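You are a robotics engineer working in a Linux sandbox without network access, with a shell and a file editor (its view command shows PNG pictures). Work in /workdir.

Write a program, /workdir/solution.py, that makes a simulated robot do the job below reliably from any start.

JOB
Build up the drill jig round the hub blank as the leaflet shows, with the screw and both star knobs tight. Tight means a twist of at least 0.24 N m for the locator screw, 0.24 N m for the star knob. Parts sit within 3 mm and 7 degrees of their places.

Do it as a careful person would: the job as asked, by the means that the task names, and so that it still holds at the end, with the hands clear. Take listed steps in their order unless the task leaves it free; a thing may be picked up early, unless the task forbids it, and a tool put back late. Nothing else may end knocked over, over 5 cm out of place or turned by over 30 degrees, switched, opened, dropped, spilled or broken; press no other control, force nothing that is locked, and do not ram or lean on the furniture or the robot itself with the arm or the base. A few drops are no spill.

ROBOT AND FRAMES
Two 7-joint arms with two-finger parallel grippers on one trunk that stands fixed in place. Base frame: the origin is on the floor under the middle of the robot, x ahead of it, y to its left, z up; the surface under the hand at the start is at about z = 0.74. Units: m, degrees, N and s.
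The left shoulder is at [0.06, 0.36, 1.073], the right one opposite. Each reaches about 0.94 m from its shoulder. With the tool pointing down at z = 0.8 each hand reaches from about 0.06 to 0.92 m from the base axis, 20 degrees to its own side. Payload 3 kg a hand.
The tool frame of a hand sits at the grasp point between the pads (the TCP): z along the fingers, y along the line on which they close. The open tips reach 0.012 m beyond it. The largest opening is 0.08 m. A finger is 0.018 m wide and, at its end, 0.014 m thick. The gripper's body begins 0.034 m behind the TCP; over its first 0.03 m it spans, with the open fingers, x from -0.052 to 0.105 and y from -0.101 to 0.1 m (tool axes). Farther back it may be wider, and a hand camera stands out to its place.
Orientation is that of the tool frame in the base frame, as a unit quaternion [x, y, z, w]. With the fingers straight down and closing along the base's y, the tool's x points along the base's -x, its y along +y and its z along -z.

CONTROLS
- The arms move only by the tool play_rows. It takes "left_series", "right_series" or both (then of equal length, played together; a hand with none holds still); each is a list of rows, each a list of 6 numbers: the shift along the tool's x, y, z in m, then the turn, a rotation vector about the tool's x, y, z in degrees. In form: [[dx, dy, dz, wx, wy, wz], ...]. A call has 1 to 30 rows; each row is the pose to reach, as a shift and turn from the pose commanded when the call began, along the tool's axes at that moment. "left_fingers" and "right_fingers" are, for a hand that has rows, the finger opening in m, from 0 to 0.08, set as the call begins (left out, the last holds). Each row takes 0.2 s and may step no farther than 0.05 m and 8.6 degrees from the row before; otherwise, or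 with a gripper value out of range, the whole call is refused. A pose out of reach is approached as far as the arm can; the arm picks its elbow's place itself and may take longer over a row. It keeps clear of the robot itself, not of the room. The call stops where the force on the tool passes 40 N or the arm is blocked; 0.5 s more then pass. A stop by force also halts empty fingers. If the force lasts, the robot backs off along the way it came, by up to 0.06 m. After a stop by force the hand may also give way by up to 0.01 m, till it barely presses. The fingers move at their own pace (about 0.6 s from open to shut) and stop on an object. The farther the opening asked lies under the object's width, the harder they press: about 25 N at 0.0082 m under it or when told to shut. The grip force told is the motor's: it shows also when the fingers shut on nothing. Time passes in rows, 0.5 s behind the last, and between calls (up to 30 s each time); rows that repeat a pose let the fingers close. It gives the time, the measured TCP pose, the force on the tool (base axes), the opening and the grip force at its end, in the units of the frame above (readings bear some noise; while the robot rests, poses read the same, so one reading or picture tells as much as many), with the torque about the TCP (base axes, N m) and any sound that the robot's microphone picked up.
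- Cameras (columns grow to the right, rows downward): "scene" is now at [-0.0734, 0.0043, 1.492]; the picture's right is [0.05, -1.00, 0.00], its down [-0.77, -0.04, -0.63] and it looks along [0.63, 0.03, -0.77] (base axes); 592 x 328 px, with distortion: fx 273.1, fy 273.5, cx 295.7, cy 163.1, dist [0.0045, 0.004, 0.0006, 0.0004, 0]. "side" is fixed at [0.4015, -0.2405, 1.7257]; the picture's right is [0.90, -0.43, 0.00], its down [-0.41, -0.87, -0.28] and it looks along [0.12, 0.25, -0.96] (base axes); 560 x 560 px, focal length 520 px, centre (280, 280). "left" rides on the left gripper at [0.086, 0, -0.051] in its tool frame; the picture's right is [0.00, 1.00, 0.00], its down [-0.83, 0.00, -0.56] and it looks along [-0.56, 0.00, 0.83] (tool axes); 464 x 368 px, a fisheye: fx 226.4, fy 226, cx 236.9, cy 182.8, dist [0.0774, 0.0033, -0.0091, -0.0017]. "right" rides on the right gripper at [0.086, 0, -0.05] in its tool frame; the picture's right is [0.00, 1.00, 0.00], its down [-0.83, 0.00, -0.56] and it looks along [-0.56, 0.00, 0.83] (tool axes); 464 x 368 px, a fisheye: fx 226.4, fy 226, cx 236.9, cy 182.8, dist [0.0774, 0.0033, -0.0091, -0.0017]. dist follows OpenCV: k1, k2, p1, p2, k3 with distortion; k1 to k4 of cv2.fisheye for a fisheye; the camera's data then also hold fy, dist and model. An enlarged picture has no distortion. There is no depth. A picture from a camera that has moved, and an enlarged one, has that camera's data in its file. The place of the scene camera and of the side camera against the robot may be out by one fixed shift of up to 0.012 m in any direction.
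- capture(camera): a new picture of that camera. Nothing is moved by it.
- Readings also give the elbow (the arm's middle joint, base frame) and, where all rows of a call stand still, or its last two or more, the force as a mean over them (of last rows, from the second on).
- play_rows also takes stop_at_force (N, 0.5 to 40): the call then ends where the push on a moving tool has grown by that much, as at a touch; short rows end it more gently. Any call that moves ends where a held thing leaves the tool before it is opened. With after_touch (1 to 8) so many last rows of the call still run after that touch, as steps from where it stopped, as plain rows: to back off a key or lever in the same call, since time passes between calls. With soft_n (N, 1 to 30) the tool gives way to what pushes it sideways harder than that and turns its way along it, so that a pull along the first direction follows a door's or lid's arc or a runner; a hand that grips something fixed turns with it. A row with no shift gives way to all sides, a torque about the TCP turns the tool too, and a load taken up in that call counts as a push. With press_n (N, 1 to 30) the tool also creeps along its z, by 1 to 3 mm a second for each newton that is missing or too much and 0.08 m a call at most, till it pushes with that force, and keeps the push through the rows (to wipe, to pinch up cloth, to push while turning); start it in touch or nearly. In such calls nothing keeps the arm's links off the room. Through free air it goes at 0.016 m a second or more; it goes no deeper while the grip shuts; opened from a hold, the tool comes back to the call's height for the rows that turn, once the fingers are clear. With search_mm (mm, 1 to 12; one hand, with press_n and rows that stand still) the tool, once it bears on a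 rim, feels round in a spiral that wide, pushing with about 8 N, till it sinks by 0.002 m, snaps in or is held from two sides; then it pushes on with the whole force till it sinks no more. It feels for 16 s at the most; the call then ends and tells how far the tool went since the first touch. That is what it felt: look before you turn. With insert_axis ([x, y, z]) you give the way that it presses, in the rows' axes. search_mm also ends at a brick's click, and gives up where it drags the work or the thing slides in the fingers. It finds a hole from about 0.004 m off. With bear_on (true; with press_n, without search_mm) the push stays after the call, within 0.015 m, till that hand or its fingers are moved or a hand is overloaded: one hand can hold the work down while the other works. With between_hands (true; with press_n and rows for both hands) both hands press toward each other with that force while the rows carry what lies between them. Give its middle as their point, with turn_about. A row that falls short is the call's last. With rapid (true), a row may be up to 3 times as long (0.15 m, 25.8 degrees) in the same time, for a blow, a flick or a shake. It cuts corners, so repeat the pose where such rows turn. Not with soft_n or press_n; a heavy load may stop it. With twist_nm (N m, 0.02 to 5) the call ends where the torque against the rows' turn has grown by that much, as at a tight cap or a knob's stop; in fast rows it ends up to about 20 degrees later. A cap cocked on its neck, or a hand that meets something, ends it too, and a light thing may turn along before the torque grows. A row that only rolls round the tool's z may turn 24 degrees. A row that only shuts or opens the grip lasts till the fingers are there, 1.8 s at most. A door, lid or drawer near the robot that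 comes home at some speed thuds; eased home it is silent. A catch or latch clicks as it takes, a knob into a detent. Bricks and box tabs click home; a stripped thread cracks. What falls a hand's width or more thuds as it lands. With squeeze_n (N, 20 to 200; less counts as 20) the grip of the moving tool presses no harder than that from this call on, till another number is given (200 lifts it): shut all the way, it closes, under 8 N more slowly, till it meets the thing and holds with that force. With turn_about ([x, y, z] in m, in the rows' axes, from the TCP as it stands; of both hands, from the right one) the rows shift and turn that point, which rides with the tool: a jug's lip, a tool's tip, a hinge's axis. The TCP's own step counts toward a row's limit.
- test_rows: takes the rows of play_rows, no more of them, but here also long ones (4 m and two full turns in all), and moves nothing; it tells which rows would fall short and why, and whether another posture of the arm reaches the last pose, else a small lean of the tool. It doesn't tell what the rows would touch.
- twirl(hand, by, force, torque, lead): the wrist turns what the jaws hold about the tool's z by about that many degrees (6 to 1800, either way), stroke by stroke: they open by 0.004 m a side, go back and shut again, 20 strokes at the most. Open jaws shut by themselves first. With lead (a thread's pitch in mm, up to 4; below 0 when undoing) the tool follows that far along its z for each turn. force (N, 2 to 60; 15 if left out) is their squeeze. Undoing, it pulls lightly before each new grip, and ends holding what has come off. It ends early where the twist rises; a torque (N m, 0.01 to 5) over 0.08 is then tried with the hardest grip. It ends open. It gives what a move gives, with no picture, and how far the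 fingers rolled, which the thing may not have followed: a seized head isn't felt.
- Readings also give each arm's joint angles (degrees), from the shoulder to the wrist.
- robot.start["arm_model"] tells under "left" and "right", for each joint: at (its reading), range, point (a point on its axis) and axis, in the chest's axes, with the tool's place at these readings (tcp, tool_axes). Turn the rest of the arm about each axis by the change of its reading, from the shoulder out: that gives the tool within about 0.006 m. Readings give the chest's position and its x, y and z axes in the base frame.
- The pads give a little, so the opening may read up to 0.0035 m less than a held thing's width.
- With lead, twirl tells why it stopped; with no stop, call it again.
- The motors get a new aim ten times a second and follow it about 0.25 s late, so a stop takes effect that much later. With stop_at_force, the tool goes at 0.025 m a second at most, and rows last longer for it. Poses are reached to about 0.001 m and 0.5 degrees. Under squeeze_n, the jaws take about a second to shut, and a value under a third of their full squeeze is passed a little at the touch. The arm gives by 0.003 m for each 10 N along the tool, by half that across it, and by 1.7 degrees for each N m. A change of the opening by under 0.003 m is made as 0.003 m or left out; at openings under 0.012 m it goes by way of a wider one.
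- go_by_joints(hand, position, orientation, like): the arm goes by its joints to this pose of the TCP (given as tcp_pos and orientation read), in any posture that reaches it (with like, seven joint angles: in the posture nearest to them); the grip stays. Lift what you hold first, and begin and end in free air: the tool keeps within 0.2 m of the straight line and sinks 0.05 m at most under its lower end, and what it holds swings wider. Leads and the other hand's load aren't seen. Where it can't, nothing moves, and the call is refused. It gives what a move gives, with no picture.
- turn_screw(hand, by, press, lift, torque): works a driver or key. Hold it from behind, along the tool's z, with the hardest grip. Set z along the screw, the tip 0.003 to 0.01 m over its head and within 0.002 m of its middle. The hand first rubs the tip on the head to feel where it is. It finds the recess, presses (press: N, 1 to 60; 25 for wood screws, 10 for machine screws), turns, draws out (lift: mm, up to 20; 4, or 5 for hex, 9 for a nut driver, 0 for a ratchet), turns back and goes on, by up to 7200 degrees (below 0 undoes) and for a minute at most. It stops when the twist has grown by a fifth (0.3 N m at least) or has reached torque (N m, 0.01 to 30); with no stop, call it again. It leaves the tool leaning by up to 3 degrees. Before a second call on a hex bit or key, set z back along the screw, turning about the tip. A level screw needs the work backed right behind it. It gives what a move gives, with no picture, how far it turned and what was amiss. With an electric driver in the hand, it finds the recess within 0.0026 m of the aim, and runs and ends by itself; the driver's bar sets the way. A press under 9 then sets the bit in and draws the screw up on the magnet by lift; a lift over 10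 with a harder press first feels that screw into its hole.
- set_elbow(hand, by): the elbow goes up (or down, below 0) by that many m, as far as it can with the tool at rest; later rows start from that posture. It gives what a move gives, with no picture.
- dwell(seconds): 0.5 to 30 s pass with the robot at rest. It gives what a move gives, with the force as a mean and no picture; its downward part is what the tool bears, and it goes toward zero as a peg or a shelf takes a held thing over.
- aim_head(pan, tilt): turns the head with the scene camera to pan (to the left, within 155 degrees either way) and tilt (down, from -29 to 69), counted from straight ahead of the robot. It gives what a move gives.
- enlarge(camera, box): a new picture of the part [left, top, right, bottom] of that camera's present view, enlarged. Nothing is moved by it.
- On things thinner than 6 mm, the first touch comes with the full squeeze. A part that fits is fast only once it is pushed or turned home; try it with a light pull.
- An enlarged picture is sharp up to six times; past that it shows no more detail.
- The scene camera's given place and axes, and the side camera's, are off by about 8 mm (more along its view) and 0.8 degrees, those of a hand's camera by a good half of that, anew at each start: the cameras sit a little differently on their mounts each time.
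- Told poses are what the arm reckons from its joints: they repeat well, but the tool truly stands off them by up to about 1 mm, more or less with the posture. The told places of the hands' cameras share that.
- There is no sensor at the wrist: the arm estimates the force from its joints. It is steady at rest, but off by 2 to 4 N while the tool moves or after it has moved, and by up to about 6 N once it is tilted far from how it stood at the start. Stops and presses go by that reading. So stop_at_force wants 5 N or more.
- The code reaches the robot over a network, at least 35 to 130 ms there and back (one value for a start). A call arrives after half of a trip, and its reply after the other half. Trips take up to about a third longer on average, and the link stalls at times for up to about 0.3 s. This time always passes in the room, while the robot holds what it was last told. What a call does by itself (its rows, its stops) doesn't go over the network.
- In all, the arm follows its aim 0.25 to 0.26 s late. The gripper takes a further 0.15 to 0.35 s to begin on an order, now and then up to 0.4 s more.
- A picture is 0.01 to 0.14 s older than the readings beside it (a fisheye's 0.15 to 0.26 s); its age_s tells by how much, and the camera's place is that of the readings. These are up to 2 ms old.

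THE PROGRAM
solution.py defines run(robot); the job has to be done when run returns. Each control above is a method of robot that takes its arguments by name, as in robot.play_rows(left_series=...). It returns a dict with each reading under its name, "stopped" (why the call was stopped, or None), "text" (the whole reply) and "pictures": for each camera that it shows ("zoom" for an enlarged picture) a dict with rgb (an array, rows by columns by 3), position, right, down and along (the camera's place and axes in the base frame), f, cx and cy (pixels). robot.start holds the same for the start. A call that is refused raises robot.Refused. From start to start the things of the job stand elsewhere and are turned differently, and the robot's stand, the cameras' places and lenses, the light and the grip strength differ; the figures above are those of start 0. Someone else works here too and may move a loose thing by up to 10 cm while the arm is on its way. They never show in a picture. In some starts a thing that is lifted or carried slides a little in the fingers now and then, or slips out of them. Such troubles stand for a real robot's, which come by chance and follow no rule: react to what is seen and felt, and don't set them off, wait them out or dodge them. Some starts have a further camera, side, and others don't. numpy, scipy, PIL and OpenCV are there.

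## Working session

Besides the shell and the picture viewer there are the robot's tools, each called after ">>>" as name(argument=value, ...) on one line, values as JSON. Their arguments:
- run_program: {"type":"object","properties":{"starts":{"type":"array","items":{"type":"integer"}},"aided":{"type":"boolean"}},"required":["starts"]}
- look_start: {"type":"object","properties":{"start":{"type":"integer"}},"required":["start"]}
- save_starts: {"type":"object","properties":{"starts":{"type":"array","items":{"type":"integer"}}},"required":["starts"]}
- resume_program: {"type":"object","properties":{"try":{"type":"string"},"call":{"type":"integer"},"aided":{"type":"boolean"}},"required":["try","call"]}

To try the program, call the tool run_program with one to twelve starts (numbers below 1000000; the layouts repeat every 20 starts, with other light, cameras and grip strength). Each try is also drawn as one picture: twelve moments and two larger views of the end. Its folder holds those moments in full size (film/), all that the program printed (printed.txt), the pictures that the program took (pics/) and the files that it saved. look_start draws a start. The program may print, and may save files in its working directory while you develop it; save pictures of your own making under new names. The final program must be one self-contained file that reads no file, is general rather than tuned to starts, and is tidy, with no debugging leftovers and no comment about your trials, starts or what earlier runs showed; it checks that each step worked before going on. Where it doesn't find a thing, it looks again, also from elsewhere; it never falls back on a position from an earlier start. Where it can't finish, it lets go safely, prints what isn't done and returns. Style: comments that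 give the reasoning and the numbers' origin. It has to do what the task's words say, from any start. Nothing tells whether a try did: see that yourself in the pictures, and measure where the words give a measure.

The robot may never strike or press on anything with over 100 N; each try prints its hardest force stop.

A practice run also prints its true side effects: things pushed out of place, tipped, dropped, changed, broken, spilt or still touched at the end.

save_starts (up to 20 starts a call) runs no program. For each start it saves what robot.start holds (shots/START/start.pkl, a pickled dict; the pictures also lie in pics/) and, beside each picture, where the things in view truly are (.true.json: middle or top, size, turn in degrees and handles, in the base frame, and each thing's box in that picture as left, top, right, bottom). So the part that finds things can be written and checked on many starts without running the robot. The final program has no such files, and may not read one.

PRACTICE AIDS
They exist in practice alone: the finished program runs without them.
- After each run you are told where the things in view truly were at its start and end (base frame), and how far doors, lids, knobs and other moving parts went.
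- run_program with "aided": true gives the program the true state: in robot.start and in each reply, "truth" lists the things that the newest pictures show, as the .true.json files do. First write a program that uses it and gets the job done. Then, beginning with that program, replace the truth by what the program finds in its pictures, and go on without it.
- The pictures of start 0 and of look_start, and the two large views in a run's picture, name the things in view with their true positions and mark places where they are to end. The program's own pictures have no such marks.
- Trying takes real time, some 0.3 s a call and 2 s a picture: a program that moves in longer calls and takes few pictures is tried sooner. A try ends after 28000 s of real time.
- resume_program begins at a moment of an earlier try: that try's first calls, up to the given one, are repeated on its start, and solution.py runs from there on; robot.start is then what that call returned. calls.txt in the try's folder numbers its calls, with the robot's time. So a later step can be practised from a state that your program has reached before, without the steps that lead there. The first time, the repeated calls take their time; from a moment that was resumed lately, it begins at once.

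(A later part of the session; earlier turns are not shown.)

```bash
cd /workdir; cat src/10_head.py src/20_shapes.py
```

```text
"""Builds up the hub drill jig as its leaflet shows.

Lengths are in metres and angles in degrees unless a name says otherwise.
"""
import copy
import itertools
from functools import cached_property
from typing import NamedTuple

import cv2
import numpy as np
from scipy import ndimage
from scipy.optimize import least_squares
from scipy.spatial.transform import Rotation

MM = 0.001
TABLE = 0.74  # the bench top, as the task gives it
UP = np.array([0.0, 0.0, 1.0])
DOWN = np.diag([-1.0, 1.0, -1.0])  # the tool's axes: fingers down, closing along y


def turn(vector):
    """Matrix of a rotation vector given in degrees."""
    return Rotation.from_rotvec(vector, degrees=True).as_matrix()


def turn_vector(matrix):
    return Rotation.from_matrix(matrix).as_rotvec(degrees=True)


def spin(angle):
    return turn(UP * angle)


def length(vector):
    return np.linalg.norm(vector, axis=-1)


def unit(vector):
    return vector / np.maximum(length(vector), 1e-12)[..., None]


def swing(a, b):
    """The shortest rotation that takes direction a to direction b."""
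    axis = np.cross(a, b)
    return turn(unit(axis) * np.degrees(np.arctan2(length(axis), a @ b)))


def heading(vector):
    return np.degrees(np.arctan2(vector[1], vector[0]))


def wrap(angle, period=360.0):
    return (angle + period / 2) % period - period / 2


def grid(*axes):
    return np.stack(np.meshgrid(*axes, indexing="ij"), -1).reshape(-1, len(axes))


def steps(reach, step):
    """Evenly spaced values from -reach to reach."""
    count = int(round(reach / step))
    return np.arange(-count, count + 1) * step


class Pose:
    """Place and axes of a hand, a camera or a part."""

    def __init__(self, pos, axes=None):
        self.pos = np.array(pos, float)
        self.axes = np.eye(3) if axes is None else np.array(axes, float)

    def __matmul__(self, other):
        return Pose(self.out(other.pos), self.axes @ other.axes)

    def inverse(self):
        return Pose(-self.pos @ self.axes, self.axes.T)

    def out(self, points):
        return np.asarray(points) @ self.axes.T + self.pos

    def into(self, points):
        return (np.asarray(points) - self.pos) @ self.axes

    def moved(self, shift):
        return Pose(self.pos + shift, self.axes)

    def raised(self, height):
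        return self.moved(UP * height)

    def turned(self, vector, point):
        """Turned by a rotation vector about a point of its own."""
        pivot = self.out(point)
        return Pose(pivot + turn(vector) @ (self.pos - pivot), turn(vector) @ self.axes)

    def spun(self, angle, point=(0, 0, 0)):
        return self.turned(UP * angle, point)

    def at_height(self, z):
        return self.raised(z - self.pos[2])

    def matches(self, other, distance=MM, angle=0.5):
        return length(self.pos - other.pos) < distance and length(turn_vector(self.axes @ other.axes.T)) < angle

    def nudged(self, step):
        """Shifted by step[:3] and turned about its origin by step[3:] (radians)."""
        return Pose(self.pos + step[:3], turn(np.degrees(step[3:])) @ self.axes)

    @property
    def axis(self):
        return self.axes[:, 2]

    @property
    def yaw(self):
        return heading(self.axes[:, 0])

    @property
    def tilt(self):
        return np.degrees(np.arccos(np.clip(self.axis[2], -1, 1)))


# ---------------------------------------------------------------------------
# Shapes. A shape gives the edges that a camera at `eye` sees of it, as points
# with tangents in its own frame: origin under its middle, z up when it stands.
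# All sizes were measured in calibrated close-ups and are written in mm.
# ---------------------------------------------------------------------------

def loop(points):
    return points, unit(np.roll(points, -1, 0) - np.roll(points, 1, 0))


def ring(radius, height, centre=(0, 0), lobes=0.0):
    """A level circle, or with `lobes` the wavy rim of a six-pointed star."""
    count = int(np.clip(radius / MM * 5, 24, 72))
    angle = np.arange(count) * 2 * np.pi / count
    reach = radius + lobes * np.cos(6 * angle)
    return loop(np.c_[centre[0] + reach * np.cos(angle), centre[1] + reach * np.sin(angle),
                      np.full(count, height)])


def line(start, end, spacing=1.5 * MM):
    start, end = np.array(start, float), np.array(end, float)
    count = int(np.clip(length(end - start) / spacing, 3, 24))
    share = (np.arange(count)[:, None] + 0.5) / count
    return start + share * (end - start), np.tile(unit(end - start), (count, 1))


def flanks(eye, radius, low, high, centre=(0, 0)):
    """The two lines that bound an upright cylinder against its background."""
    towards = eye[:2] - centre
    if length(towards) < 1.5 * radius:
        return []
    half = np.arccos(radius / length(towards))
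    angles = np.radians(heading(towards)) + np.array([-half, half])
    feet = np.asarray(centre) + radius * np.c_[np.cos(angles), np.sin(angles)]
    return [line([*foot, low], [*foot, high]) for foot in feet]


def behind_cylinder(points, eye, radius, low, high, centre=(0, 0)):
    """Which points an upright cylinder hides; it is taken a little small to spare its own edges."""
    radius, low, high = radius - 0.3 * MM, low + 0.1 * MM, high - 0.1 * MM
    ray = eye - points + 1e-9
    cuts = (np.array([low, high]) - points[:, 2:]) / ray[:, 2:]
    enter, leave = np.maximum(cuts.min(1), 0), np.minimum(cuts.max(1), 1)
    start, run = points[:, :2] - centre, ray[:, :2]
    nearest = np.clip(-(start * run).sum(1) / (run * run).sum(1), enter, leave)
    return (enter < leave) & (length(start + nearest[:, None] * run) < radius)


def behind_box(points, eye, low, high):
    ray = eye - points + 1e-9
    first, second = (low - points) / ray, (high - points) / ray
    enter = np.maximum(np.minimum(first, second).max(1), 0)
    return enter < np.minimum(np.maximum(first, second).min(1), 1)


def rectangle(half, height):
    corners = [np.r_[half * signs, height] for signs in ((1, 1), (1, -1), (-1, -1), (-1, 1))]
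    return [line(a, b) for a, b in zip(corners, corners[1:] + corners[:1])]


def spaced(low, high):
    """Values from low to high that lie at most 3 mm apart."""
    return np.linspace(low, high, 1 + int(np.ceil((high - low) / (3 * MM) - 1e-6)))


def cylinder_skin(radius, low, high, centre=(0, 0)):
    """Points all over a cylinder's side and ends."""
    circles = [(radius, z) for z in spaced(low, high)] + [(r, z) for r in spaced(0, radius)[:-1] for z in (low, high)]
    return np.array([level(r, angle, z) + [*centre, 0] for r, z in circles
                     for angle in np.linspace(0, 360, 4 + 4 * int(r / (2 * MM)), endpoint=False)])


class Shape:
    cylinders = ()  # (radius, from, to[, centre]) of what hides things behind it
    grip = width = 0.0  # the TCP's height over its foot, and the fingers' opening, when it is held
    grip_yaws = seat_yaws = np.arange(0, 360, 10)  # the ways the hand may be turned against it, and it in its seat
    pitches = (0, 10, -10, 20, -20, 30, -30)  # the ways the hand may lean about its closing line
    lobes = 0.0
    sway = 0.3  # the tilt between the pads that a picture of it can tell
    search_yaws = (0,)  # the turns at which it looks different
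    most_tilt = 180  # beyond this it cannot be righted once it has fallen
    rolls = (0,)  # the turns about its axis that a search for it has to start from once it has fallen

    @property
    def opening(self):
        """The fingers' opening that leaves 5 mm on each side of it."""
        return self.width + 3 * self.lobes + 10 * MM

    @property
    def small(self):
        """Whether it is too small for another part to come to rest on it."""
        return self.radius < 30 * MM

    @property
    def heart(self):
        """The middle of its painted patch in a picture."""
        return UP * 0.6 * self.height

    @property
    def pinch_spots(self):
        """The points at which the hand may aim when it has fallen."""
        return np.arange(-6 * MM, self.height + 6 * MM, 2 * MM)[:, None] * UP

    def pinch_yaws(self, up):
        """The directions across its axis in which pads can close on it; `up` is the vertical in its frame."""
        return heading(up) + np.arange(0, 360, 15)

    @cached_property
    def skin(self):
        """Points all over it."""
        return np.vstack([self.flats(), *(cylinder_skin(*cylinder) for cylinder in self.cylinders)])

    def flats(self):
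        """Points on the faces that belong to none of its cylinders."""
        return np.zeros((0, 3))

    def hides(self, points, eye):
        hidden = np.zeros(len(points), bool)
        for cylinder in self.cylinders:
            hidden |= behind_cylinder(points, eye, *cylinder)
        return hidden

    def edges(self, eye):
        points, tangents = (np.concatenate(column) for column in zip(*self.curves(eye)))
        seen = ~self.hides(points, eye)
        return points[seen], tangents[seen]


class Turned(Shape):
    """A stack of cylinders (radius, from, to) with circular edges (radius, height)."""

    def __init__(self, name, paint, grip, width, stack, rings, lobes=0.0, most_tilt=180):
        self.name, self.paint, self.most_tilt = name, paint, most_tilt
        self.grip, self.width, self.lobes = np.array([grip, width, lobes]) * MM
        if lobes:
            self.grip_yaws = np.arange(0, 360, 60)  # two lobes on each pad
            self.search_yaws, self.rolls = steps(30, 5), (0, 30)
        self.stack = np.array(stack) * MM
        self.height = self.stack[-1, 2]
        widest = self.stack[:, 0].max()
        self.radius = widest + self.lobes
        self.rings = [ring(r, h, lobes=self.lobes * (r > 0.8 * widest)) for r, h in np.array(rings) * MM]
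        self.cylinders = [(r - self.lobes * (r == widest) / 2, low, high) for r, low, high in self.stack]
        self.smooth = [row for row in self.stack if not (lobes and row[0] == widest)]

    def curves(self, eye):
        return self.rings + [flank for row in self.smooth for flank in flanks(eye, *row)]


def level(radius, angle, height=0.0):
    return np.array([radius * np.cos(np.radians(angle)), radius * np.sin(np.radians(angle)), height])


class Base(Shape):
    """The jig's base; its x points from the recess to the single rear hole, the studs lie on y."""
    name, paint = "jig base", "steel"
    half = np.array([55, 90]) * MM
    height, radius, stud_top, stud_radius = np.array([20, 105, 86.4, 5]) * MM
    holes = [level(36 * MM, angle, 20 * MM) for angle in (0, 120, 240)]
    studs = [level(72 * MM, angle) for angle in (90, -90)]
    cylinders = [(5 * MM, 20 * MM, 86 * MM, stud[:2]) for stud in studs]

    def curves(self, eye):
        curves = rectangle(self.half, self.height) + [ring(12.6 * MM, self.height)]
        curves += [ring(4.3 * MM, self.height, hole[:2]) for hole in self.holes]
        for stud in self.studs:
            curves += flanks(eye, self.stud_radius, self.height, self.stud_top - 14 * MM, stud[:2])
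            curves += [ring(4.1 * MM, self.stud_top, stud[:2])]
        return curves

    def flats(self):
        return grid(*(spaced(-half, half) for half in self.half), [self.height])


class Plate(Shape):
    """The bush plate: a rhombus with round corners, long along y, with a handle in its middle."""
    name, paint = "bush plate", "red"
    thickness, height, radius, grip, width = np.array([12, 37, 87, 30, 20]) * MM
    grip_yaws = seat_yaws = np.array([0, 180])  # so that the hand's camera sees both stud holes
    search_yaws, rolls = steps(90, 4), np.arange(0, 180, 8)
    heart, most_tilt = UP * thickness, 75
    large_holes = [level(35 * MM, angle, 12 * MM) for angle in (135, -45)]
    small_holes = [level(35 * MM, angle, 12 * MM) for angle in (45, -135)]
    cylinders = [(9 * MM, 12 * MM, 26 * MM), (10 * MM, 26 * MM, 36 * MM)]

    def __init__(self):
        # The rim is the hull of three circles: its reach in a direction is the largest of theirs.
        angle = np.radians(np.arange(0, 360, 2))
        self.normals = np.c_[np.cos(angle), np.sin(angle)]
        circles = np.array([(0, 72, 15), (0, -72, 15), (0, 0, 52)]) * MM
        reaches = self.normals @ circles[:, :2].T + circles[:, 2]
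        self.reach, touched = reaches.max(1), circles[reaches.argmax(1)]
        hull = touched[:, :2] + touched[:, 2:] * self.normals
        hull = np.vstack([hull, hull[:1]])
        run = np.r_[0, np.cumsum(length(np.diff(hull, axis=0)))]
        even = np.linspace(0, run[-1], 120, endpoint=False)
        self.rim = np.c_[np.interp(even, run, hull[:, 0]), np.interp(even, run, hull[:, 1])]

    def curves(self, eye):
        curves = [loop(np.c_[self.rim, np.full(len(self.rim), self.thickness)])]
        for holes, radius in ((self.large_holes, 8.7), (self.small_holes, 6.7), (Base.studs, 5.8)):
            curves += [ring(radius * MM, self.thickness, hole[:2]) for hole in holes]
        return curves + flanks(eye, *self.cylinders[1])

    def flats(self):
        top = grid(spaced(-self.radius, self.radius), spaced(-self.radius, self.radius))
        top = np.vstack([top[(top @ self.normals.T < self.reach).all(1)], self.rim])
        return np.vstack([np.c_[top, np.full(len(top), self.thickness)], np.c_[self.rim, np.zeros(len(self.rim))]])

    def hides(self, points, eye):
        hidden = super().hides(points, eye)
        for height in (0, self.thickness - 0.1 * MM):
            share = (height - points[:, 2]) / (eye[2] - points[:, 2])
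            crossing = points[:, :2] + share[:, None] * (eye - points)[:, :2]
            hidden |= (share > 0) & (crossing @ self.normals.T < self.reach).all(1)
        return hidden


class Tip(Shape):
    """The six-sided end of the key's shaft, where it is when the key stands in its block."""
    name = "key's tip"
    low, high = np.array([6, 15]) * MM

    def curves(self, eye):
        ends = [line(*(level(3.46 * MM, a, self.low) for a in (angle, angle + 60)), 0.6 * MM)
                for angle in range(0, 360, 60) if level(1, angle + 30) @ eye > 0]
        return ends + flanks(eye, 3.1 * MM, self.low, self.high)


class Key(Shape):
    """The hex key, standing on its tip: a shaft under a T-handle with round edges that lies along x."""
    name, paint = "hex key", "yellow"
    height, radius, grip, width, rounding = np.array([112.5, 37, 100.5, 16, 3.5]) * MM
    half = np.array([36, 8, 10]) * MM  # of the handle
    grip_yaws, pitches, sway = np.array([0, 180]), (0,), 1.5
    search_yaws, rolls = steps(90, 6), np.arange(0, 180, 20)
    heart = UP * (height - half[2])
    cylinders = np.array([(3, 6, 78.5), (5.5, 78.5, 92.5)]) * MM  # the shaft and its collar
    pinch_spots = np.r_[np.arange(20, 70, 4)[:, None] * MM * UP, heart + steps(24 * MM, 8 * MM)[:, None] * [1, 0, 0]]

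    def pinch_yaws(self, up):
        return 0, 90, 180, 270

    def curves(self, eye):
        curves = TIP.curves(eye) + flanks(eye, 3.1 * MM, TIP.high, 78.5 * MM)
        core = self.half - self.rounding
        for along, first, second in (np.roll(np.eye(3), k, 0) for k in range(3)):
            for a, b in itertools.product((first, -first), (second, -second)):
                edge = self.heart + (a + b) * core
                out = unit(np.cross(along, eye - edge))
                out *= np.sign(out @ a)
                if out @ b > 0:  # only then does this round edge bound the handle against its background
                    edge = edge + out * self.rounding
                    curves.append(line(edge - along * core, edge + along * core))
        return curves

    def hides(self, points, eye):
        inner = self.half - 0.5 * self.rounding
        return behind_box(points, eye, self.heart - inner, self.heart + inner)

    def flats(self):
        points = grid(*(spaced(-half, half) for half in self.half))
        return self.heart + points[np.isclose(abs(points), self.half).any(1)]


class Block(Shape):
    """The square block in whose middle the key stands."""
    name = "key's block"
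    half, height = np.array([30, 30]) * MM, 38.5 * MM
    search_yaws = steps(45, 3)

    def curves(self, eye):
        return rectangle(self.half, self.height)


# The open tips reach 12 mm past the TCP; each grip height leaves them 1 to 4 mm over the
# surface below the gripped stretch once the part is in place.
BASE, PLATE, TIP, KEY, BLOCK = Base(), Plate(), Tip(), Key(), Block()
LOCATOR = Turned("centre locator", "steel", 24, 24, [(12, 0, 24.3), (10.1, 24.3, 27)],
                 [(11.2, 0), (12, 1), (12, 24.3), (10.1, 27), (4.4, 27), (4.4, 0)])
SCREW = Turned("locator screw", "black", 49.5, 13, [(4, 0, 35), (9, 35, 35.6), (6.5, 35.6, 42.6)],
               [(4, 0.7), (9, 35.3), (6.4, 42.6), (3.8, 42.6)])
BUTTON = Turned("rest button", "blue", 23, 18, [(3.9, 0, 9), (9, 9, 17), (8, 17, 18.6)],
                [(3.7, 0.4), (9, 9), (8, 18.6)])
HUB = Turned("hub blank", "steel", 25, 40, [(46, 0, 9.8), (20, 9.8, 28)],
             [(46, 0.5), (46, 9.8), (20.2, 9.8), (20.1, 28), (12.4, 28), (12.4, 0)], most_tilt=75)
SLEEVE = Turned("spacer sleeve", "steel", 39, 22, [(11, 0, 41), (10.2, 41, 42)],
                [(11, 1), (11, 41), (10.2, 42), (5.4, 42), (5.4, 0)], most_tilt=90)
KNOB = Turned("star knob", "black", 23, 31, [(10, 0, 9.7), (16.2, 9.7, 22.6)],
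              [(10.1, 0.3), (16.25, 9.7), (16.25, 21.4), (15.1, 22.6), (6.5, 22.6), (5.3, 0)], lobes=1.6)
LARGE_BUSH = Turned("large drill bush", "black", 25.5, 22, [(7.9, 0, 12), (10.9, 12, 22)],
                    [(7.4, 0.7), (10.9, 12), (10.9, 22), (4.5, 22), (4.5, 0)])
SMALL_BUSH = Turned("small drill bush", "brass", 25.5, 18, [(5.9, 0, 12), (8.9, 12, 22)],
                    [(5.6, 0.9), (8.9, 12), (8.9, 22), (2.5, 22), (2.5, 0)])
```

```bash
cd /workdir; cat src/30_vision.py src/40_arm.py
```

```text
# ---------------------------------------------------------------------------
# Pictures, and fitting shapes to their edges
# ---------------------------------------------------------------------------

def sample(image, pixels):
    """Bilinear values of an image at pixels of any array shape; zero outside it."""
    flat = pixels.reshape(-1, 2).astype(np.float32)
    padded = np.resize(flat, (-(-len(flat) // 512), 512, 2))  # remap wants a modest width
    values = cv2.remap(image, padded, None, cv2.INTER_LINEAR)
    return values.reshape(padded.shape[0] * 512, -1)[:len(flat)].reshape(*pixels.shape[:-1], -1)


class Lens:
    """The geometry of one picture: a pinhole, or a fisheye by OpenCV's model."""

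    def __init__(self, picture, pose):
        self.pose = pose
        self.focal = np.array([picture["f"], picture.get("fy", picture["f"])])
        self.centre = np.array([picture["cx"], picture["cy"]])
        self.size = np.array(picture["rgb"].shape[1::-1])
        self.bend = picture["dist"] if picture.get("model") == "fisheye" else None

    def project(self, points):
        local = self.pose.into(points)
        if self.bend is None:
            return local[..., :2] / np.maximum(local[..., 2:], 1e-3) * self.focal + self.centre
        angle = np.arctan2(length(local[..., :2]), local[..., 2])
        bent = angle * np.polyval([*self.bend[::-1], 1], angle ** 2)
        return unit(local[..., :2]) * bent[..., None] * self.focal + self.centre

    def inside(self, pixels, margin=2):
        return ((pixels > margin) & (pixels < self.size - 1 - margin)).all(-1)

    def on_level(self, pixels, height):
        """Where the rays of an enlarged picture's pixels meet a level plane."""
        rays = np.c_[(np.reshape(pixels, (-1, 2)) - self.centre) / self.focal, np.ones(np.size(pixels) // 2)]
        rays = rays @ self.pose.axes.T
        return self.pose.pos + rays * (height - self.pose.pos[2]) / np.minimum(rays[:, 2:], -0.3)

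    def pixel_size(self, point):
        return length(point - self.pose.pos) / self.focal[0]


class Area:
    """A rectangle of the bench, cut into square cells."""

    def __init__(self, low, high, cell):
        self.low, self.cell = np.array(low[:2]), cell
        self.shape = tuple(np.ceil((np.array(high[:2]) - self.low) / cell).astype(int))

    def place(self, cells, height):
        cells = np.asarray(cells)
        return np.concatenate([self.low + cells * self.cell, np.broadcast_to(height, cells.shape[:-1])[..., None]], -1)

    def points(self, height):
        return self.place(np.moveaxis(np.indices(self.shape), 0, -1), height)

    def cells(self, points):
        cells = np.round((points[..., :2] - self.low) / self.cell).astype(int)
        return tuple(np.clip(cells, 0, np.subtract(self.shape, 1)).T)


def told_camera(picture):
    axes = np.column_stack([picture["right"], picture["down"], picture["along"]])
    return Pose(picture["position"], Rotation.from_matrix(axes).as_matrix())


def log_colours(rgb):
    """Warmth, greenness and lightness of each pixel, as logarithms."""
    logs = np.log(cv2.GaussianBlur(rgb.astype(np.float32), (0, 0), 1.2) + 8)
    return logs @ np.array([[1, -0.5, 1 / 3], [0, 1, 1 / 3], [-1, -0.5, 1 / 3]], np.float32)


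def bench_hue(rgb):
    """The bench top's warmth and greenness: it is the bluest large surface in a wide view."""
    hues = log_colours(rgb)[::4, ::4, :2].reshape(-1, 2)
    return np.median(hues[abs(hues[:, 0] - np.percentile(hues[:, 0], 12)) < 0.08], 0)


class View(Lens):
    """A hand camera's picture, with the camera's calibrated pose and the hand's pose and opening."""

    def __init__(self, picture, side, mount, tool, opening, hue):
        self.side, self.told = side, told_camera(picture)
        super().__init__(picture, self.told @ mount)
        self.rgb, self.tool, self.opening, self.hue = picture["rgb"], tool, opening, hue
        self.blockers = []  # (shape, pose) of things known to stand in the picture
        # In the logarithm, edges on black parts count like those on bright ones.
        self.shade = np.log(self.rgb.astype(np.float32) + 20)
        self.fields = {}

    @cached_property
    def colours(self):
        """Each pixel's colour against the bench top's, which takes out the camera's cast and exposure."""
        colours = log_colours(self.rgb) - np.float32([*self.hue, 0])
        bench = length(colours[..., :2]) < 0.08
        colours[..., 2] -= np.median(colours[bench, 2] if bench.mean() > 0.01 else colours[..., 2])
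        colours[self.rgb.min(2) > 245, :2] = 0.2, 0  # a burnt-out highlight has lost its hue: it counts as steel
        return colours

    @cached_property
    def fine_slopes(self):
        return self.slopes(1.0)

    def moved(self, shift):
        view = copy.copy(self)
        view.pose = self.pose.moved(shift)
        return view

    def slopes(self, blur):
        smooth = cv2.GaussianBlur(self.shade, (0, 0), blur)
        return [cv2.Sobel(smooth, -1, *order, scale=blur / 8) for order in ((1, 0), (0, 1))]

    def from_above(self, image, area, height):
        """The image as it lies on a level plane, in the cells of an Area."""
        points = area.points(height)
        return sample(image, self.project(points)), self.shows(points.reshape(-1, 3)).reshape(area.shape)

    def edge_field(self, blur):
        """Per pixel the edge's doubled direction as a vector, whose length saturates at 1.

        Doubling makes dark-to-bright and bright-to-dark the same, as shiny
        parts need, and lets clutter average out to zero.
        """
        blur = float(np.clip(2 ** (round(2 * np.log2(blur)) / 2), 0.7, 8))
        if blur not in self.fields:
            across, down = self.slopes(max(0.7, blur * 0.6))
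            field = np.stack([(across ** 2 - down ** 2).mean(2), 2 * (across * down).mean(2)], 2)
            field /= length(field)[..., None] + 0.03 ** 2  # half value: a step of 8 % in brightness
            self.fields[blur] = cv2.GaussianBlur(field, (0, 0), blur * 0.5)
        return self.fields[blur]

    def shows(self, points, own=None):
        """Which points lie in the picture, hidden neither by the fingers nor by another shape."""
        seen = self.inside(self.project(points))
        for shape, pose in self.blockers:
            if shape is not own:
                seen &= ~shape.hides(pose.into(points), pose.into(self.pose.pos))
        local, eye = self.tool.into(points), self.tool.into(self.pose.pos)
        for low, high in hand_boxes(self.opening)[:7]:
            seen &= ~behind_box(local, eye, low - 0.5 * MM, high + 0.5 * MM)
        return seen

    def outline(self, shape, pose):
        """The shape's visible edge points (base frame), their pixels and their normals there."""
        points, tangents = shape.edges(pose.into(self.pose.pos))
        points, tangents = pose.out(points), tangents @ pose.axes.T
        seen = self.shows(points, shape)
        points, tangents = points[seen], tangents[seen]
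        pixels = self.project(points)
        along = unit(self.project(points + 0.1 * MM * tangents) - pixels)
        return points, pixels, along[:, ::-1] * [1, -1]


def agreement(views, shape, pose, shifts, slack):
    """How well the shape's edges match the views (0 to 1) at each shift, within `slack`."""
    total, count = np.zeros(len(shifts)), 0
    for view in views:
        points, _, normals = view.outline(shape, pose)
        if len(points):
            stride = 1 + min(len(shifts) // 200, len(points) // 50)  # a wide search makes do with fewer points
            field = view.edge_field(slack / view.pixel_size(pose.pos))
            found = sample(field, view.project(points[::stride] + shifts[:, None]))
            wanted = np.c_[normals[:, 0] ** 2 - normals[:, 1] ** 2, 2 * normals.prod(1)][::stride]
            total += np.einsum("spk,pk->s", found, wanted) * len(points) / len(wanted)
            count += len(points)
    return total / max(count, 30)


def match(views, shape, pose, slack=0.3 * MM):
    return agreement(views, shape, pose, np.zeros((1, 3)), slack)[0]


def search(views, shape, poses, shifts, slack):
    """The best of the poses, each tried at all shifts."""
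    scores = np.array([agreement(views, shape, pose, shifts, slack) for pose in poses])
    which, where = np.unravel_index(scores.argmax(), scores.shape)
    return poses[which].moved(shifts[where])


def edge_gaps(view, shape, pose, reach):
    """Looks across each edge of the shape for the picture's edge.

    Gives the points, the direction in which each one's move shows in the
    picture, how far it has to move that way, and a weight.
    """
    points, pixels, normals = view.outline(shape, pose)
    if not len(points):
        return points, points, np.zeros(0), np.zeros(0)
    span = max(reach / view.pixel_size(pose.pos), 1.5)
    offsets = steps(1.5 * span, 0.5)
    spots = pixels[:, None] + offsets[:, None] * normals[:, None]
    across, down = (sample(slope, spots) for slope in view.fine_slopes)
    strength = length(across * normals[:, None, :1] + down * normals[:, None, 1:])
    peak = np.zeros_like(strength, bool)
    peak[:, 1:-1] = (strength[:, 1:-1] >= strength[:, :-2]) & (strength[:, 1:-1] > strength[:, 2:])
    merit = peak * strength / (strength + 0.1) * np.exp(-0.5 * (offsets / span) ** 2)
    rows, best = np.arange(len(points)), np.clip(merit.argmax(1), 1, len(offsets) - 2)
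    before, at, after = (strength[rows, best + k] for k in (-1, 0, 1))
    gap = offsets[best] + 0.25 * np.clip((before - after) / (before - 2 * at + after - 1e-9), -1, 1)
    # Pixels along the normal for a metre along each of the base's axes.
    rate = np.stack([((view.project(points + 0.1 * MM * axis) - pixels) * normals).sum(1)
                     for axis in np.eye(3)], 1) / (0.1 * MM)
    weight = peak[rows, best] * at ** 2 / (at ** 2 + 0.04 ** 2)
    return points, unit(rate), gap / length(rate), weight


def robust_step(design, gaps, weights, prior, drift, scale):
    """Least squares that discounts gaps over `scale`; `prior` holds the unknowns' deviations.

    Neighbouring edge points err together, so each counts as good to 0.5 mm only.
    """
    step = np.zeros(design.shape[1])
    for _ in range(6):
        trust = weights / (1 + ((gaps - design @ step) / scale) ** 2) / (0.5 * MM) ** 2
        step = np.linalg.solve((design.T * trust) @ design + np.diag(prior ** -2.0),
                               (design.T * trust) @ gaps - drift / prior ** 2)
    return step


def deviations(shift, rise, tilt, yaw):
    return np.r_[shift, shift, rise, np.radians([tilt, tilt, yaw])]


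def refine(views, shape, pose, prior, reach=1.2 * MM):
    """Shifts the shape, and turns it about its grip point, until its edges lie on the pictures' edges."""
    drift, pivot = np.zeros(6), Pose(UP * shape.grip)
    for span in np.geomspace(reach, 0.35 * MM, 5):
        found = [edge_gaps(view, shape, pose, span) for view in views]
        points, ways, gaps, weights = (np.concatenate(column) for column in zip(*found))
        design = np.c_[ways, np.cross(points - pose.out(pivot.pos), ways)]
        step = robust_step(design, gaps, weights, prior, drift, span / 2)
        pose, drift = (pose @ pivot).nudged(step) @ pivot.inverse(), drift + step
    return pose


def locate(views, shape, pose, reach, prior, yaws=(0,), plane=np.eye(3)):
    """Finds a shape whose place is known to within `reach` in a plane; gives its pose and its match."""
    step = np.clip(reach / 6, 0.5 * MM, 4 * MM)
    poses = [pose.spun(yaw, shape.heart) for yaw in yaws]
    pose = search(views, shape, poses, grid(steps(reach, step), steps(reach, step), [0]) @ plane.T, step)
    pose = refine(views, shape, pose, prior, max(step, 1.2 * MM))
    return pose, match(views, shape, pose)


def attitudes(shape):
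    """The ways in which a fallen shape may be turned, with its axis in directions 15 degrees apart."""
    for tilt in range(0, shape.most_tilt + 1, 15):
        count = max(round(24 * np.sin(np.radians(tilt))), 1)
        for angle, roll in itertools.product(np.arange(count) * 360 / count, shape.rolls):
            yield turn(level(tilt, angle)) @ spin(roll)


def afloat(shape, pose, rises=0):
    """Whether the shape stays out of the bench top, to within the 4 mm by which a fitted height may err."""
    return pose.out(shape.skin)[:, 2].min() + rises > TABLE - 4 * MM


def tumble(views, shape, places, slack):
    """The ten likeliest poses of a shape that may be turned anyhow, with its heart near one of the places."""
    middle, around = places.mean(0), grid(*[(-1, 0, 1)] * 3)
    poses, shifts = [Pose(middle - axes @ shape.heart, axes) for axes in attitudes(shape)], places - middle
    scores = np.array([agreement(views, shape, pose, shifts, slack) * afloat(shape, pose, shifts[:, 2])
                       for pose in poses])
    best = scores.max(1)
    axes = np.array([pose.axes.T if shape in (PLATE, KEY) else [pose.axis] for pose in poses])  # the rest are round
    for _ in range(10):
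        which = best.argmax()
        best[length(axes - axes[which]).max(1) < 0.43] = -1  # within 25 degrees they would lead to the same fit
        pose = poses[which].moved(shifts[scores[which].argmax()])
        for scale in (1, 0.7, 0.5, 0.35):
            turned = [pose.turned(8 * scale * way, shape.heart) for way in around[length(around) <= 1]]
            pose = search(views, shape, turned, around * slack * scale, slack * scale)
        yield refine(views, shape, pose, deviations(3 * MM, 3 * MM, 6, 6))


def fit_mount(views, fits, jig):
    """The camera's offset on its mount, and the jig's pose, from the jig as fitted in each view alone."""
    marks = np.array([*BASE.holes, *(stud + UP * BASE.height for stud in BASE.studs)])
    seen = [view.project(fit.out(marks)) for view, fit in zip(views, fits)]
    prior = np.r_[[5 * MM] * 3, np.radians([0.5] * 3), deviations(0.02, 0.02, 0.4, 10)]

    def unpack(values):
        return Pose(np.zeros(3)).nudged(values[:6]), jig.nudged(values[6:])

    def errors(values):
        mount, pose = unpack(values)
        gaps = []
        for view, pixels in zip(views, seen):
            view.pose = view.told @ mount
            gaps.append((view.project(pose.out(marks)) - pixels) * view.pixel_size(pose.pos))
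        return np.r_[np.ravel(gaps) / (0.3 * MM), values / prior]

    best = least_squares(errors, np.zeros(12), x_scale=prior, loss="soft_l1").x
    return *unpack(best), np.sqrt(np.mean(errors(best)[:-12] ** 2)) * 0.3 * MM


def hand_boxes(opening):
    """The hand as boxes (low corner, high corner) in the tool frame: fingers first, then the rest."""
    half = opening / 2 / MM
    boxes = []
    for width, inner, outer, back, front in ((9, 0.5, 14, -7, 12), (10, 5, 20, -16, -7),
                                             (10.5, 6, 27, -34, -16)):
        boxes += [((-width, half + inner, back), (width, half + outer, front)),
                  ((-width, -half - outer, back), (width, -half - inner, front))]
    boxes += [((-23, -101, -100), (23, 101, -34)),  # body
              ((-52, -17, -100), (-23, 17, -48)),  # the small box on its back
              ((23, -17, -100), (106, 17, -48)),  # camera and its arm
              ((-48, -105, -300), (48, 105, -100))]  # wrist, with its handle and cable
    return np.array(boxes) * MM


def lowest(tool, opening):
    """The height of the hand's lowest corner."""
    return tool.pos[2] + (hand_boxes(opening) * tool.axes[2]).min(1).sum(1).min()


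# ---------------------------------------------------------------------------
# One arm with its gripper and camera
# ---------------------------------------------------------------------------

class Trouble(Exception):
    """A step did not work as planned."""


def hand_axes(yaw, lean=np.zeros(3)):
    """The tool's axes: pointing down, turned by `yaw`, then leant by a level rotation vector."""
    return turn(lean) @ spin(yaw) @ DOWN


class Arm:
    def __init__(self, robot, side):
        self.robot, self.side = robot, side
        self.sign = 1 if side == "left" else -1
        self.model = robot.start["arm_model"][side]
        self.shoulder = np.add(robot.start["chest position"], self.model["point"][0])
        self.parking = Pose([0.35, self.sign * 0.5, 1.05], DOWN)  # clear of the work and of the other arm
        self.read(robot.start)
        self.aim = self.pose  # rows count from the pose last commanded
        self.held = None  # a Thing, with its pose in the tool frame
        self.ajar = 0.08  # the opening with which the fingers came to that thing
        self.trusted = True  # false once the thing, held like this, has failed to go in
        self.lens_picture = robot.start["pictures"][side]
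        self.told_mount = self.pose.inverse() @ told_camera(self.lens_picture)
        self.mount = Pose(np.zeros(3))  # the true camera in the frame of the told one
        self.hue = None  # the bench top's, as this camera renders it

    def read(self, reply):
        self.pose = Pose(reply[self.side + "_tcp_pos"],
                         Rotation.from_quat(reply[self.side + "_orientation"]).as_matrix())
        self.opening = reply[self.side + "_width"]
        self.elbow = np.array(reply[self.side + "_elbow"])
        return reply

    def middle_yaw(self, pos):
        """The yaw at which the last joint (-209 to 119 degrees) is in the middle of its range."""
        return heading(pos - self.shoulder) - self.sign * 45

    def spare_reach(self, tool):
        """How much farther the elbow could stretch at this pose.

        The wrist's centre lies 0.21 behind the TCP and 0.088 beside the tool's
        axis, and gets at most 0.719 away from the shoulder.
        """
        shoulder = tool.into(self.shoulder) + [0, 0, 0.21]
        return 0.719 - np.hypot(length(shoulder[:2]) - 0.088, shoulder[2])

    def cramped(self, places):
        """How much too near the shoulder a place is: within 0.3 the elbow is fully bent and has to swing out."""
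        return np.maximum(0.3 - length((places - self.shoulder)[..., :2]), 0)

    def within_reach(self, tool):
        """The pose, drawn towards the shoulder or away from it as far as it has to be."""
        lacking = max(20 * MM - self.spare_reach(tool), 0) - self.cramped(tool.pos)
        return tool.moved(lacking * unit((self.shoulder - tool.pos) * [1, 1, 0]))

    def lift_elbow(self):
        """Left to itself the elbow drifts sideways, until the arm meets the robot's head."""
        outwards = unit((self.pose.out([0, 0, -0.21]) - self.shoulder) * [1, 1, 0])
        if abs(np.cross(outwards, self.elbow - self.shoulder)[2]) > 0.1 and not self.cramped(self.pose.pos):
            self.read(self.robot.set_elbow(hand=self.side, by=0.3))

    @property
    def parked(self):
        return self.aim.matches(self.parking, 20 * MM, 10)

    def coordinates(self, pose):
        """Place, lean and yaw. Going straight in these never winds the wrist through its stop."""
        lean = swing(-UP, pose.axis)
        middle = self.middle_yaw(pose.pos)
        yaw = heading((lean.T @ pose.axes @ DOWN)[:, 0])
        return np.r_[pose.pos, turn_vector(lean), middle + wrap(yaw - middle)]

    def rows(self, poses):
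        return [[*self.aim.into(pose.pos).tolist(), *turn_vector(self.aim.axes.T @ pose.axes).tolist()]
                for pose in poses]

    def play(self, poses, fingers=None, **options):
        options[self.side + "_series"] = self.rows(poses)
        if fingers is not None:
            options[self.side + "_fingers"] = float(np.clip(fingers, 0, 0.08))
        reply = self.read(self.robot.play_rows(**options))
        # The robot does not tell its commanded pose, and stops and feeling moves change it. So the
        # reckoned one is drawn towards the measured one: gently while the gap is no more than the
        # joints' sticking (under 1 mm and half a degree), else all the way.
        shift = self.pose.pos - poses[-1].pos
        twist = turn_vector(self.pose.axes @ poses[-1].axes.T)
        self.aim = poses[-1].nudged(np.r_[shift * (1 if length(shift) > MM else 0.35),
                                          np.radians(twist) * (1 if length(twist) > 0.6 else 0.35)])
        return reply

    def work(self, control, **options):
        """Runs one of the robot's own routines, which leaves the hand where it ends."""
        reply = self.read(control(hand=self.side, **options))
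        self.aim = self.pose
        return reply

    def path(self, start, goal, stride):
        """Rows from start to goal that speed up and slow down over two rows each."""
        first, change = self.coordinates(start), self.coordinates(goal) - self.coordinates(start)
        upright = max(length(first[3:6]), length(first[3:6] + change[3:6])) < 1
        if upright and length(change[:3]) < MM:
            turning = abs(change[6]) / 20  # a pure roll may take 24 degrees a row, any other turn 8.6
        else:
            turning = (length(change[3:6]) + abs(change[6])) / 8.2
        need = max(length(change[:3]) / stride, turning)
        paces = np.ones(max(1, int(np.ceil(need))))
        if length(change[:3]) > 20 * MM and stride > 10 * MM:
            paces = np.r_[0.4, paces[1:], 0.45, 0.15]
        places = first + np.cumsum(paces / paces.sum())[:, None] * change
        return [Pose(place[:3], hand_axes(place[6], place[3:6])) for place in places]

    def go(self, *goals, stride=0.048, rest=0, fingers=None, **options):
        """Moves through the goals, each a pose or a list of rows; gives why it was stopped, or None."""
        poses = []
        for goal in goals:
            start = poses[-1] if poses else self.aim
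            if isinstance(goal, list):
                poses += goal
            elif goal is goals[-1] and not poses or not start.matches(goal):
                poses += self.path(start, goal, stride)
        poses += poses[-1:] * rest
        while poses:
            # A call takes 30 rows, and a rotation vector is unique below half a turn only.
            near = [length(turn_vector(self.aim.axes.T @ pose.axes)) < 150 for pose in poses[:30]]
            count = (near + [False]).index(False)
            stopped = self.play(poses[:count], fingers, **options)["stopped"]
            if stopped or not self.pose.matches(poses[count - 1], 8 * MM, 4):
                return stopped or "the pose is out of reach"
            poses, fingers = poses[count:], None
        return None

    def move(self, *goals, **options):
        """A move through free air."""
        stopped = self.go(*goals, **options)
        if stopped:
            raise Trouble(f"the {self.side} arm was stopped: {stopped}")

    def gap_to(self, goal):
        return length(self.pose.pos - goal.pos)

    def settle(self, goal):
        """A short move, repeated until the joints' sticking has left less than 0.4 mm sideways."""
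        for _ in range(3):
            self.move(goal, stride=2 * MM, rest=1)
            if length((self.pose.pos - goal.pos)[:2]) < 0.4 * MM:
                return

    def search(self):
        """Has the robot feel round for the hole that the held thing has just missed."""
        self.play([self.aim] * 2, press_n=10, search_mm=3)
        self.aim = self.pose

    def set_fingers(self, opening):
        self.play([self.aim], fingers=opening)

    def seize(self, part, grip):
        """Shuts the fingers on a part that stands between them."""
        hold = self.pose.inverse() @ part.pose
        hold.pos[1] = grip.tool.inverse().pos[1]  # the pads centre it
        self.set_fingers(0)
        self.held, self.ajar, self.trusted = Thing(part.shape, hold), grip.opening, True
        if not -3.5 * MM < self.opening - grip.width < 2 * MM:  # the pads give by up to 3.5 mm
            self.let_go()
            raise Trouble(f"the fingers did not close on the {part.shape.name}")

    def holds(self):
        return self.opening > 2 * MM

    def check_hold(self):
        if not self.holds():
            raise Trouble(f"the {self.held.shape.name} has slipped out of the fingers")

    def let_go(self):
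        self.set_fingers(self.ajar)
        self.held = None

    def tool_for(self, pose):
        """The tool's pose that brings the held thing to this one."""
        return pose @ self.held.pose.inverse()

    def see_held(self):
        """Measures the held thing again, as it may have slid down or turned between the pads."""
        self.check_hold()
        shape, hold = self.held
        views = [self.look(self.pose.out(self.held.middle), max(2 * shape.radius, shape.height) + 40 * MM)]
        fits = []
        # One view cannot tell a shift along its ray, so a freer fit has to match clearly better.
        for slide, sway, handicap in ((0, 0, 0), (7 * MM, 0, 0.05), (7 * MM, 24, 0.2)):
            poses = [self.pose @ Pose(np.zeros(3), turn([0, pitch, 0])) @ hold for pitch in steps(sway, 3)]
            pose = search(views, shape, poses, -(steps(slide, 0.5 * MM) + 0.8 * slide)[:, None] * UP, 0.6 * MM)
            pose = refine(views, shape, pose, deviations(0.5 * MM, 0.5 * MM + slide / 7, shape.sway + sway / 12, 2))
            fits.append((match(views, shape, pose) - handicap, pose))
        pose = self.pose.inverse() @ max(fits, key=lambda fit: fit[0])[1]
        if shape is KEY:  # it keeps the lean that it had in its block, which only its tip shows well
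            poses = [self.pose @ Pose(np.zeros(3), turn([0, pitch, 0])) @ pose for pitch in steps(6, 0.25)]
            pose = search(views, TIP, poses, steps(1.5 * MM, 0.25 * MM)[:, None] * self.pose.axes[:, 1], 0.4 * MM)
            if match(views, TIP, pose, 0.4 * MM) > 0.62:  # else it stands before something black
                self.held.pose = self.pose.inverse() @ pose
        elif pose.axis @ hold.axis > np.cos(np.radians(1.5)):  # too small a tilt to be told on a short part
            self.held.pose = Pose(pose.pos, swing(pose.axis, hold.axis) @ pose.axes)
        else:
            self.held.pose = pose

    def look(self, point, span):
        """An enlarged picture, `span` wide at the point."""
        lens = Lens(self.lens_picture, self.pose @ self.told_mount @ self.mount)
        half = np.clip(span / 2 / lens.pixel_size(point), 36, 180)  # 36: it is sharp up to six times
        centre = np.clip(lens.project(np.array(point)), half, lens.size - half)
        return self.enlarge(np.r_[centre - half, centre + half].round().astype(int).tolist())

    def overview(self):
        """A wide picture of the bench below the hand."""
        view = self.enlarge([100, 0, 374, 274])  # the rest of the fisheye's picture shows the hand and the room
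        self.hue = view.hue = bench_hue(view.rgb)
        return view

    def enlarge(self, box):
        picture = self.robot.enlarge(camera=self.side, box=box)["pictures"]["zoom"]
        return View(picture, self.side, self.mount, self.pose, self.opening, self.hue)
```

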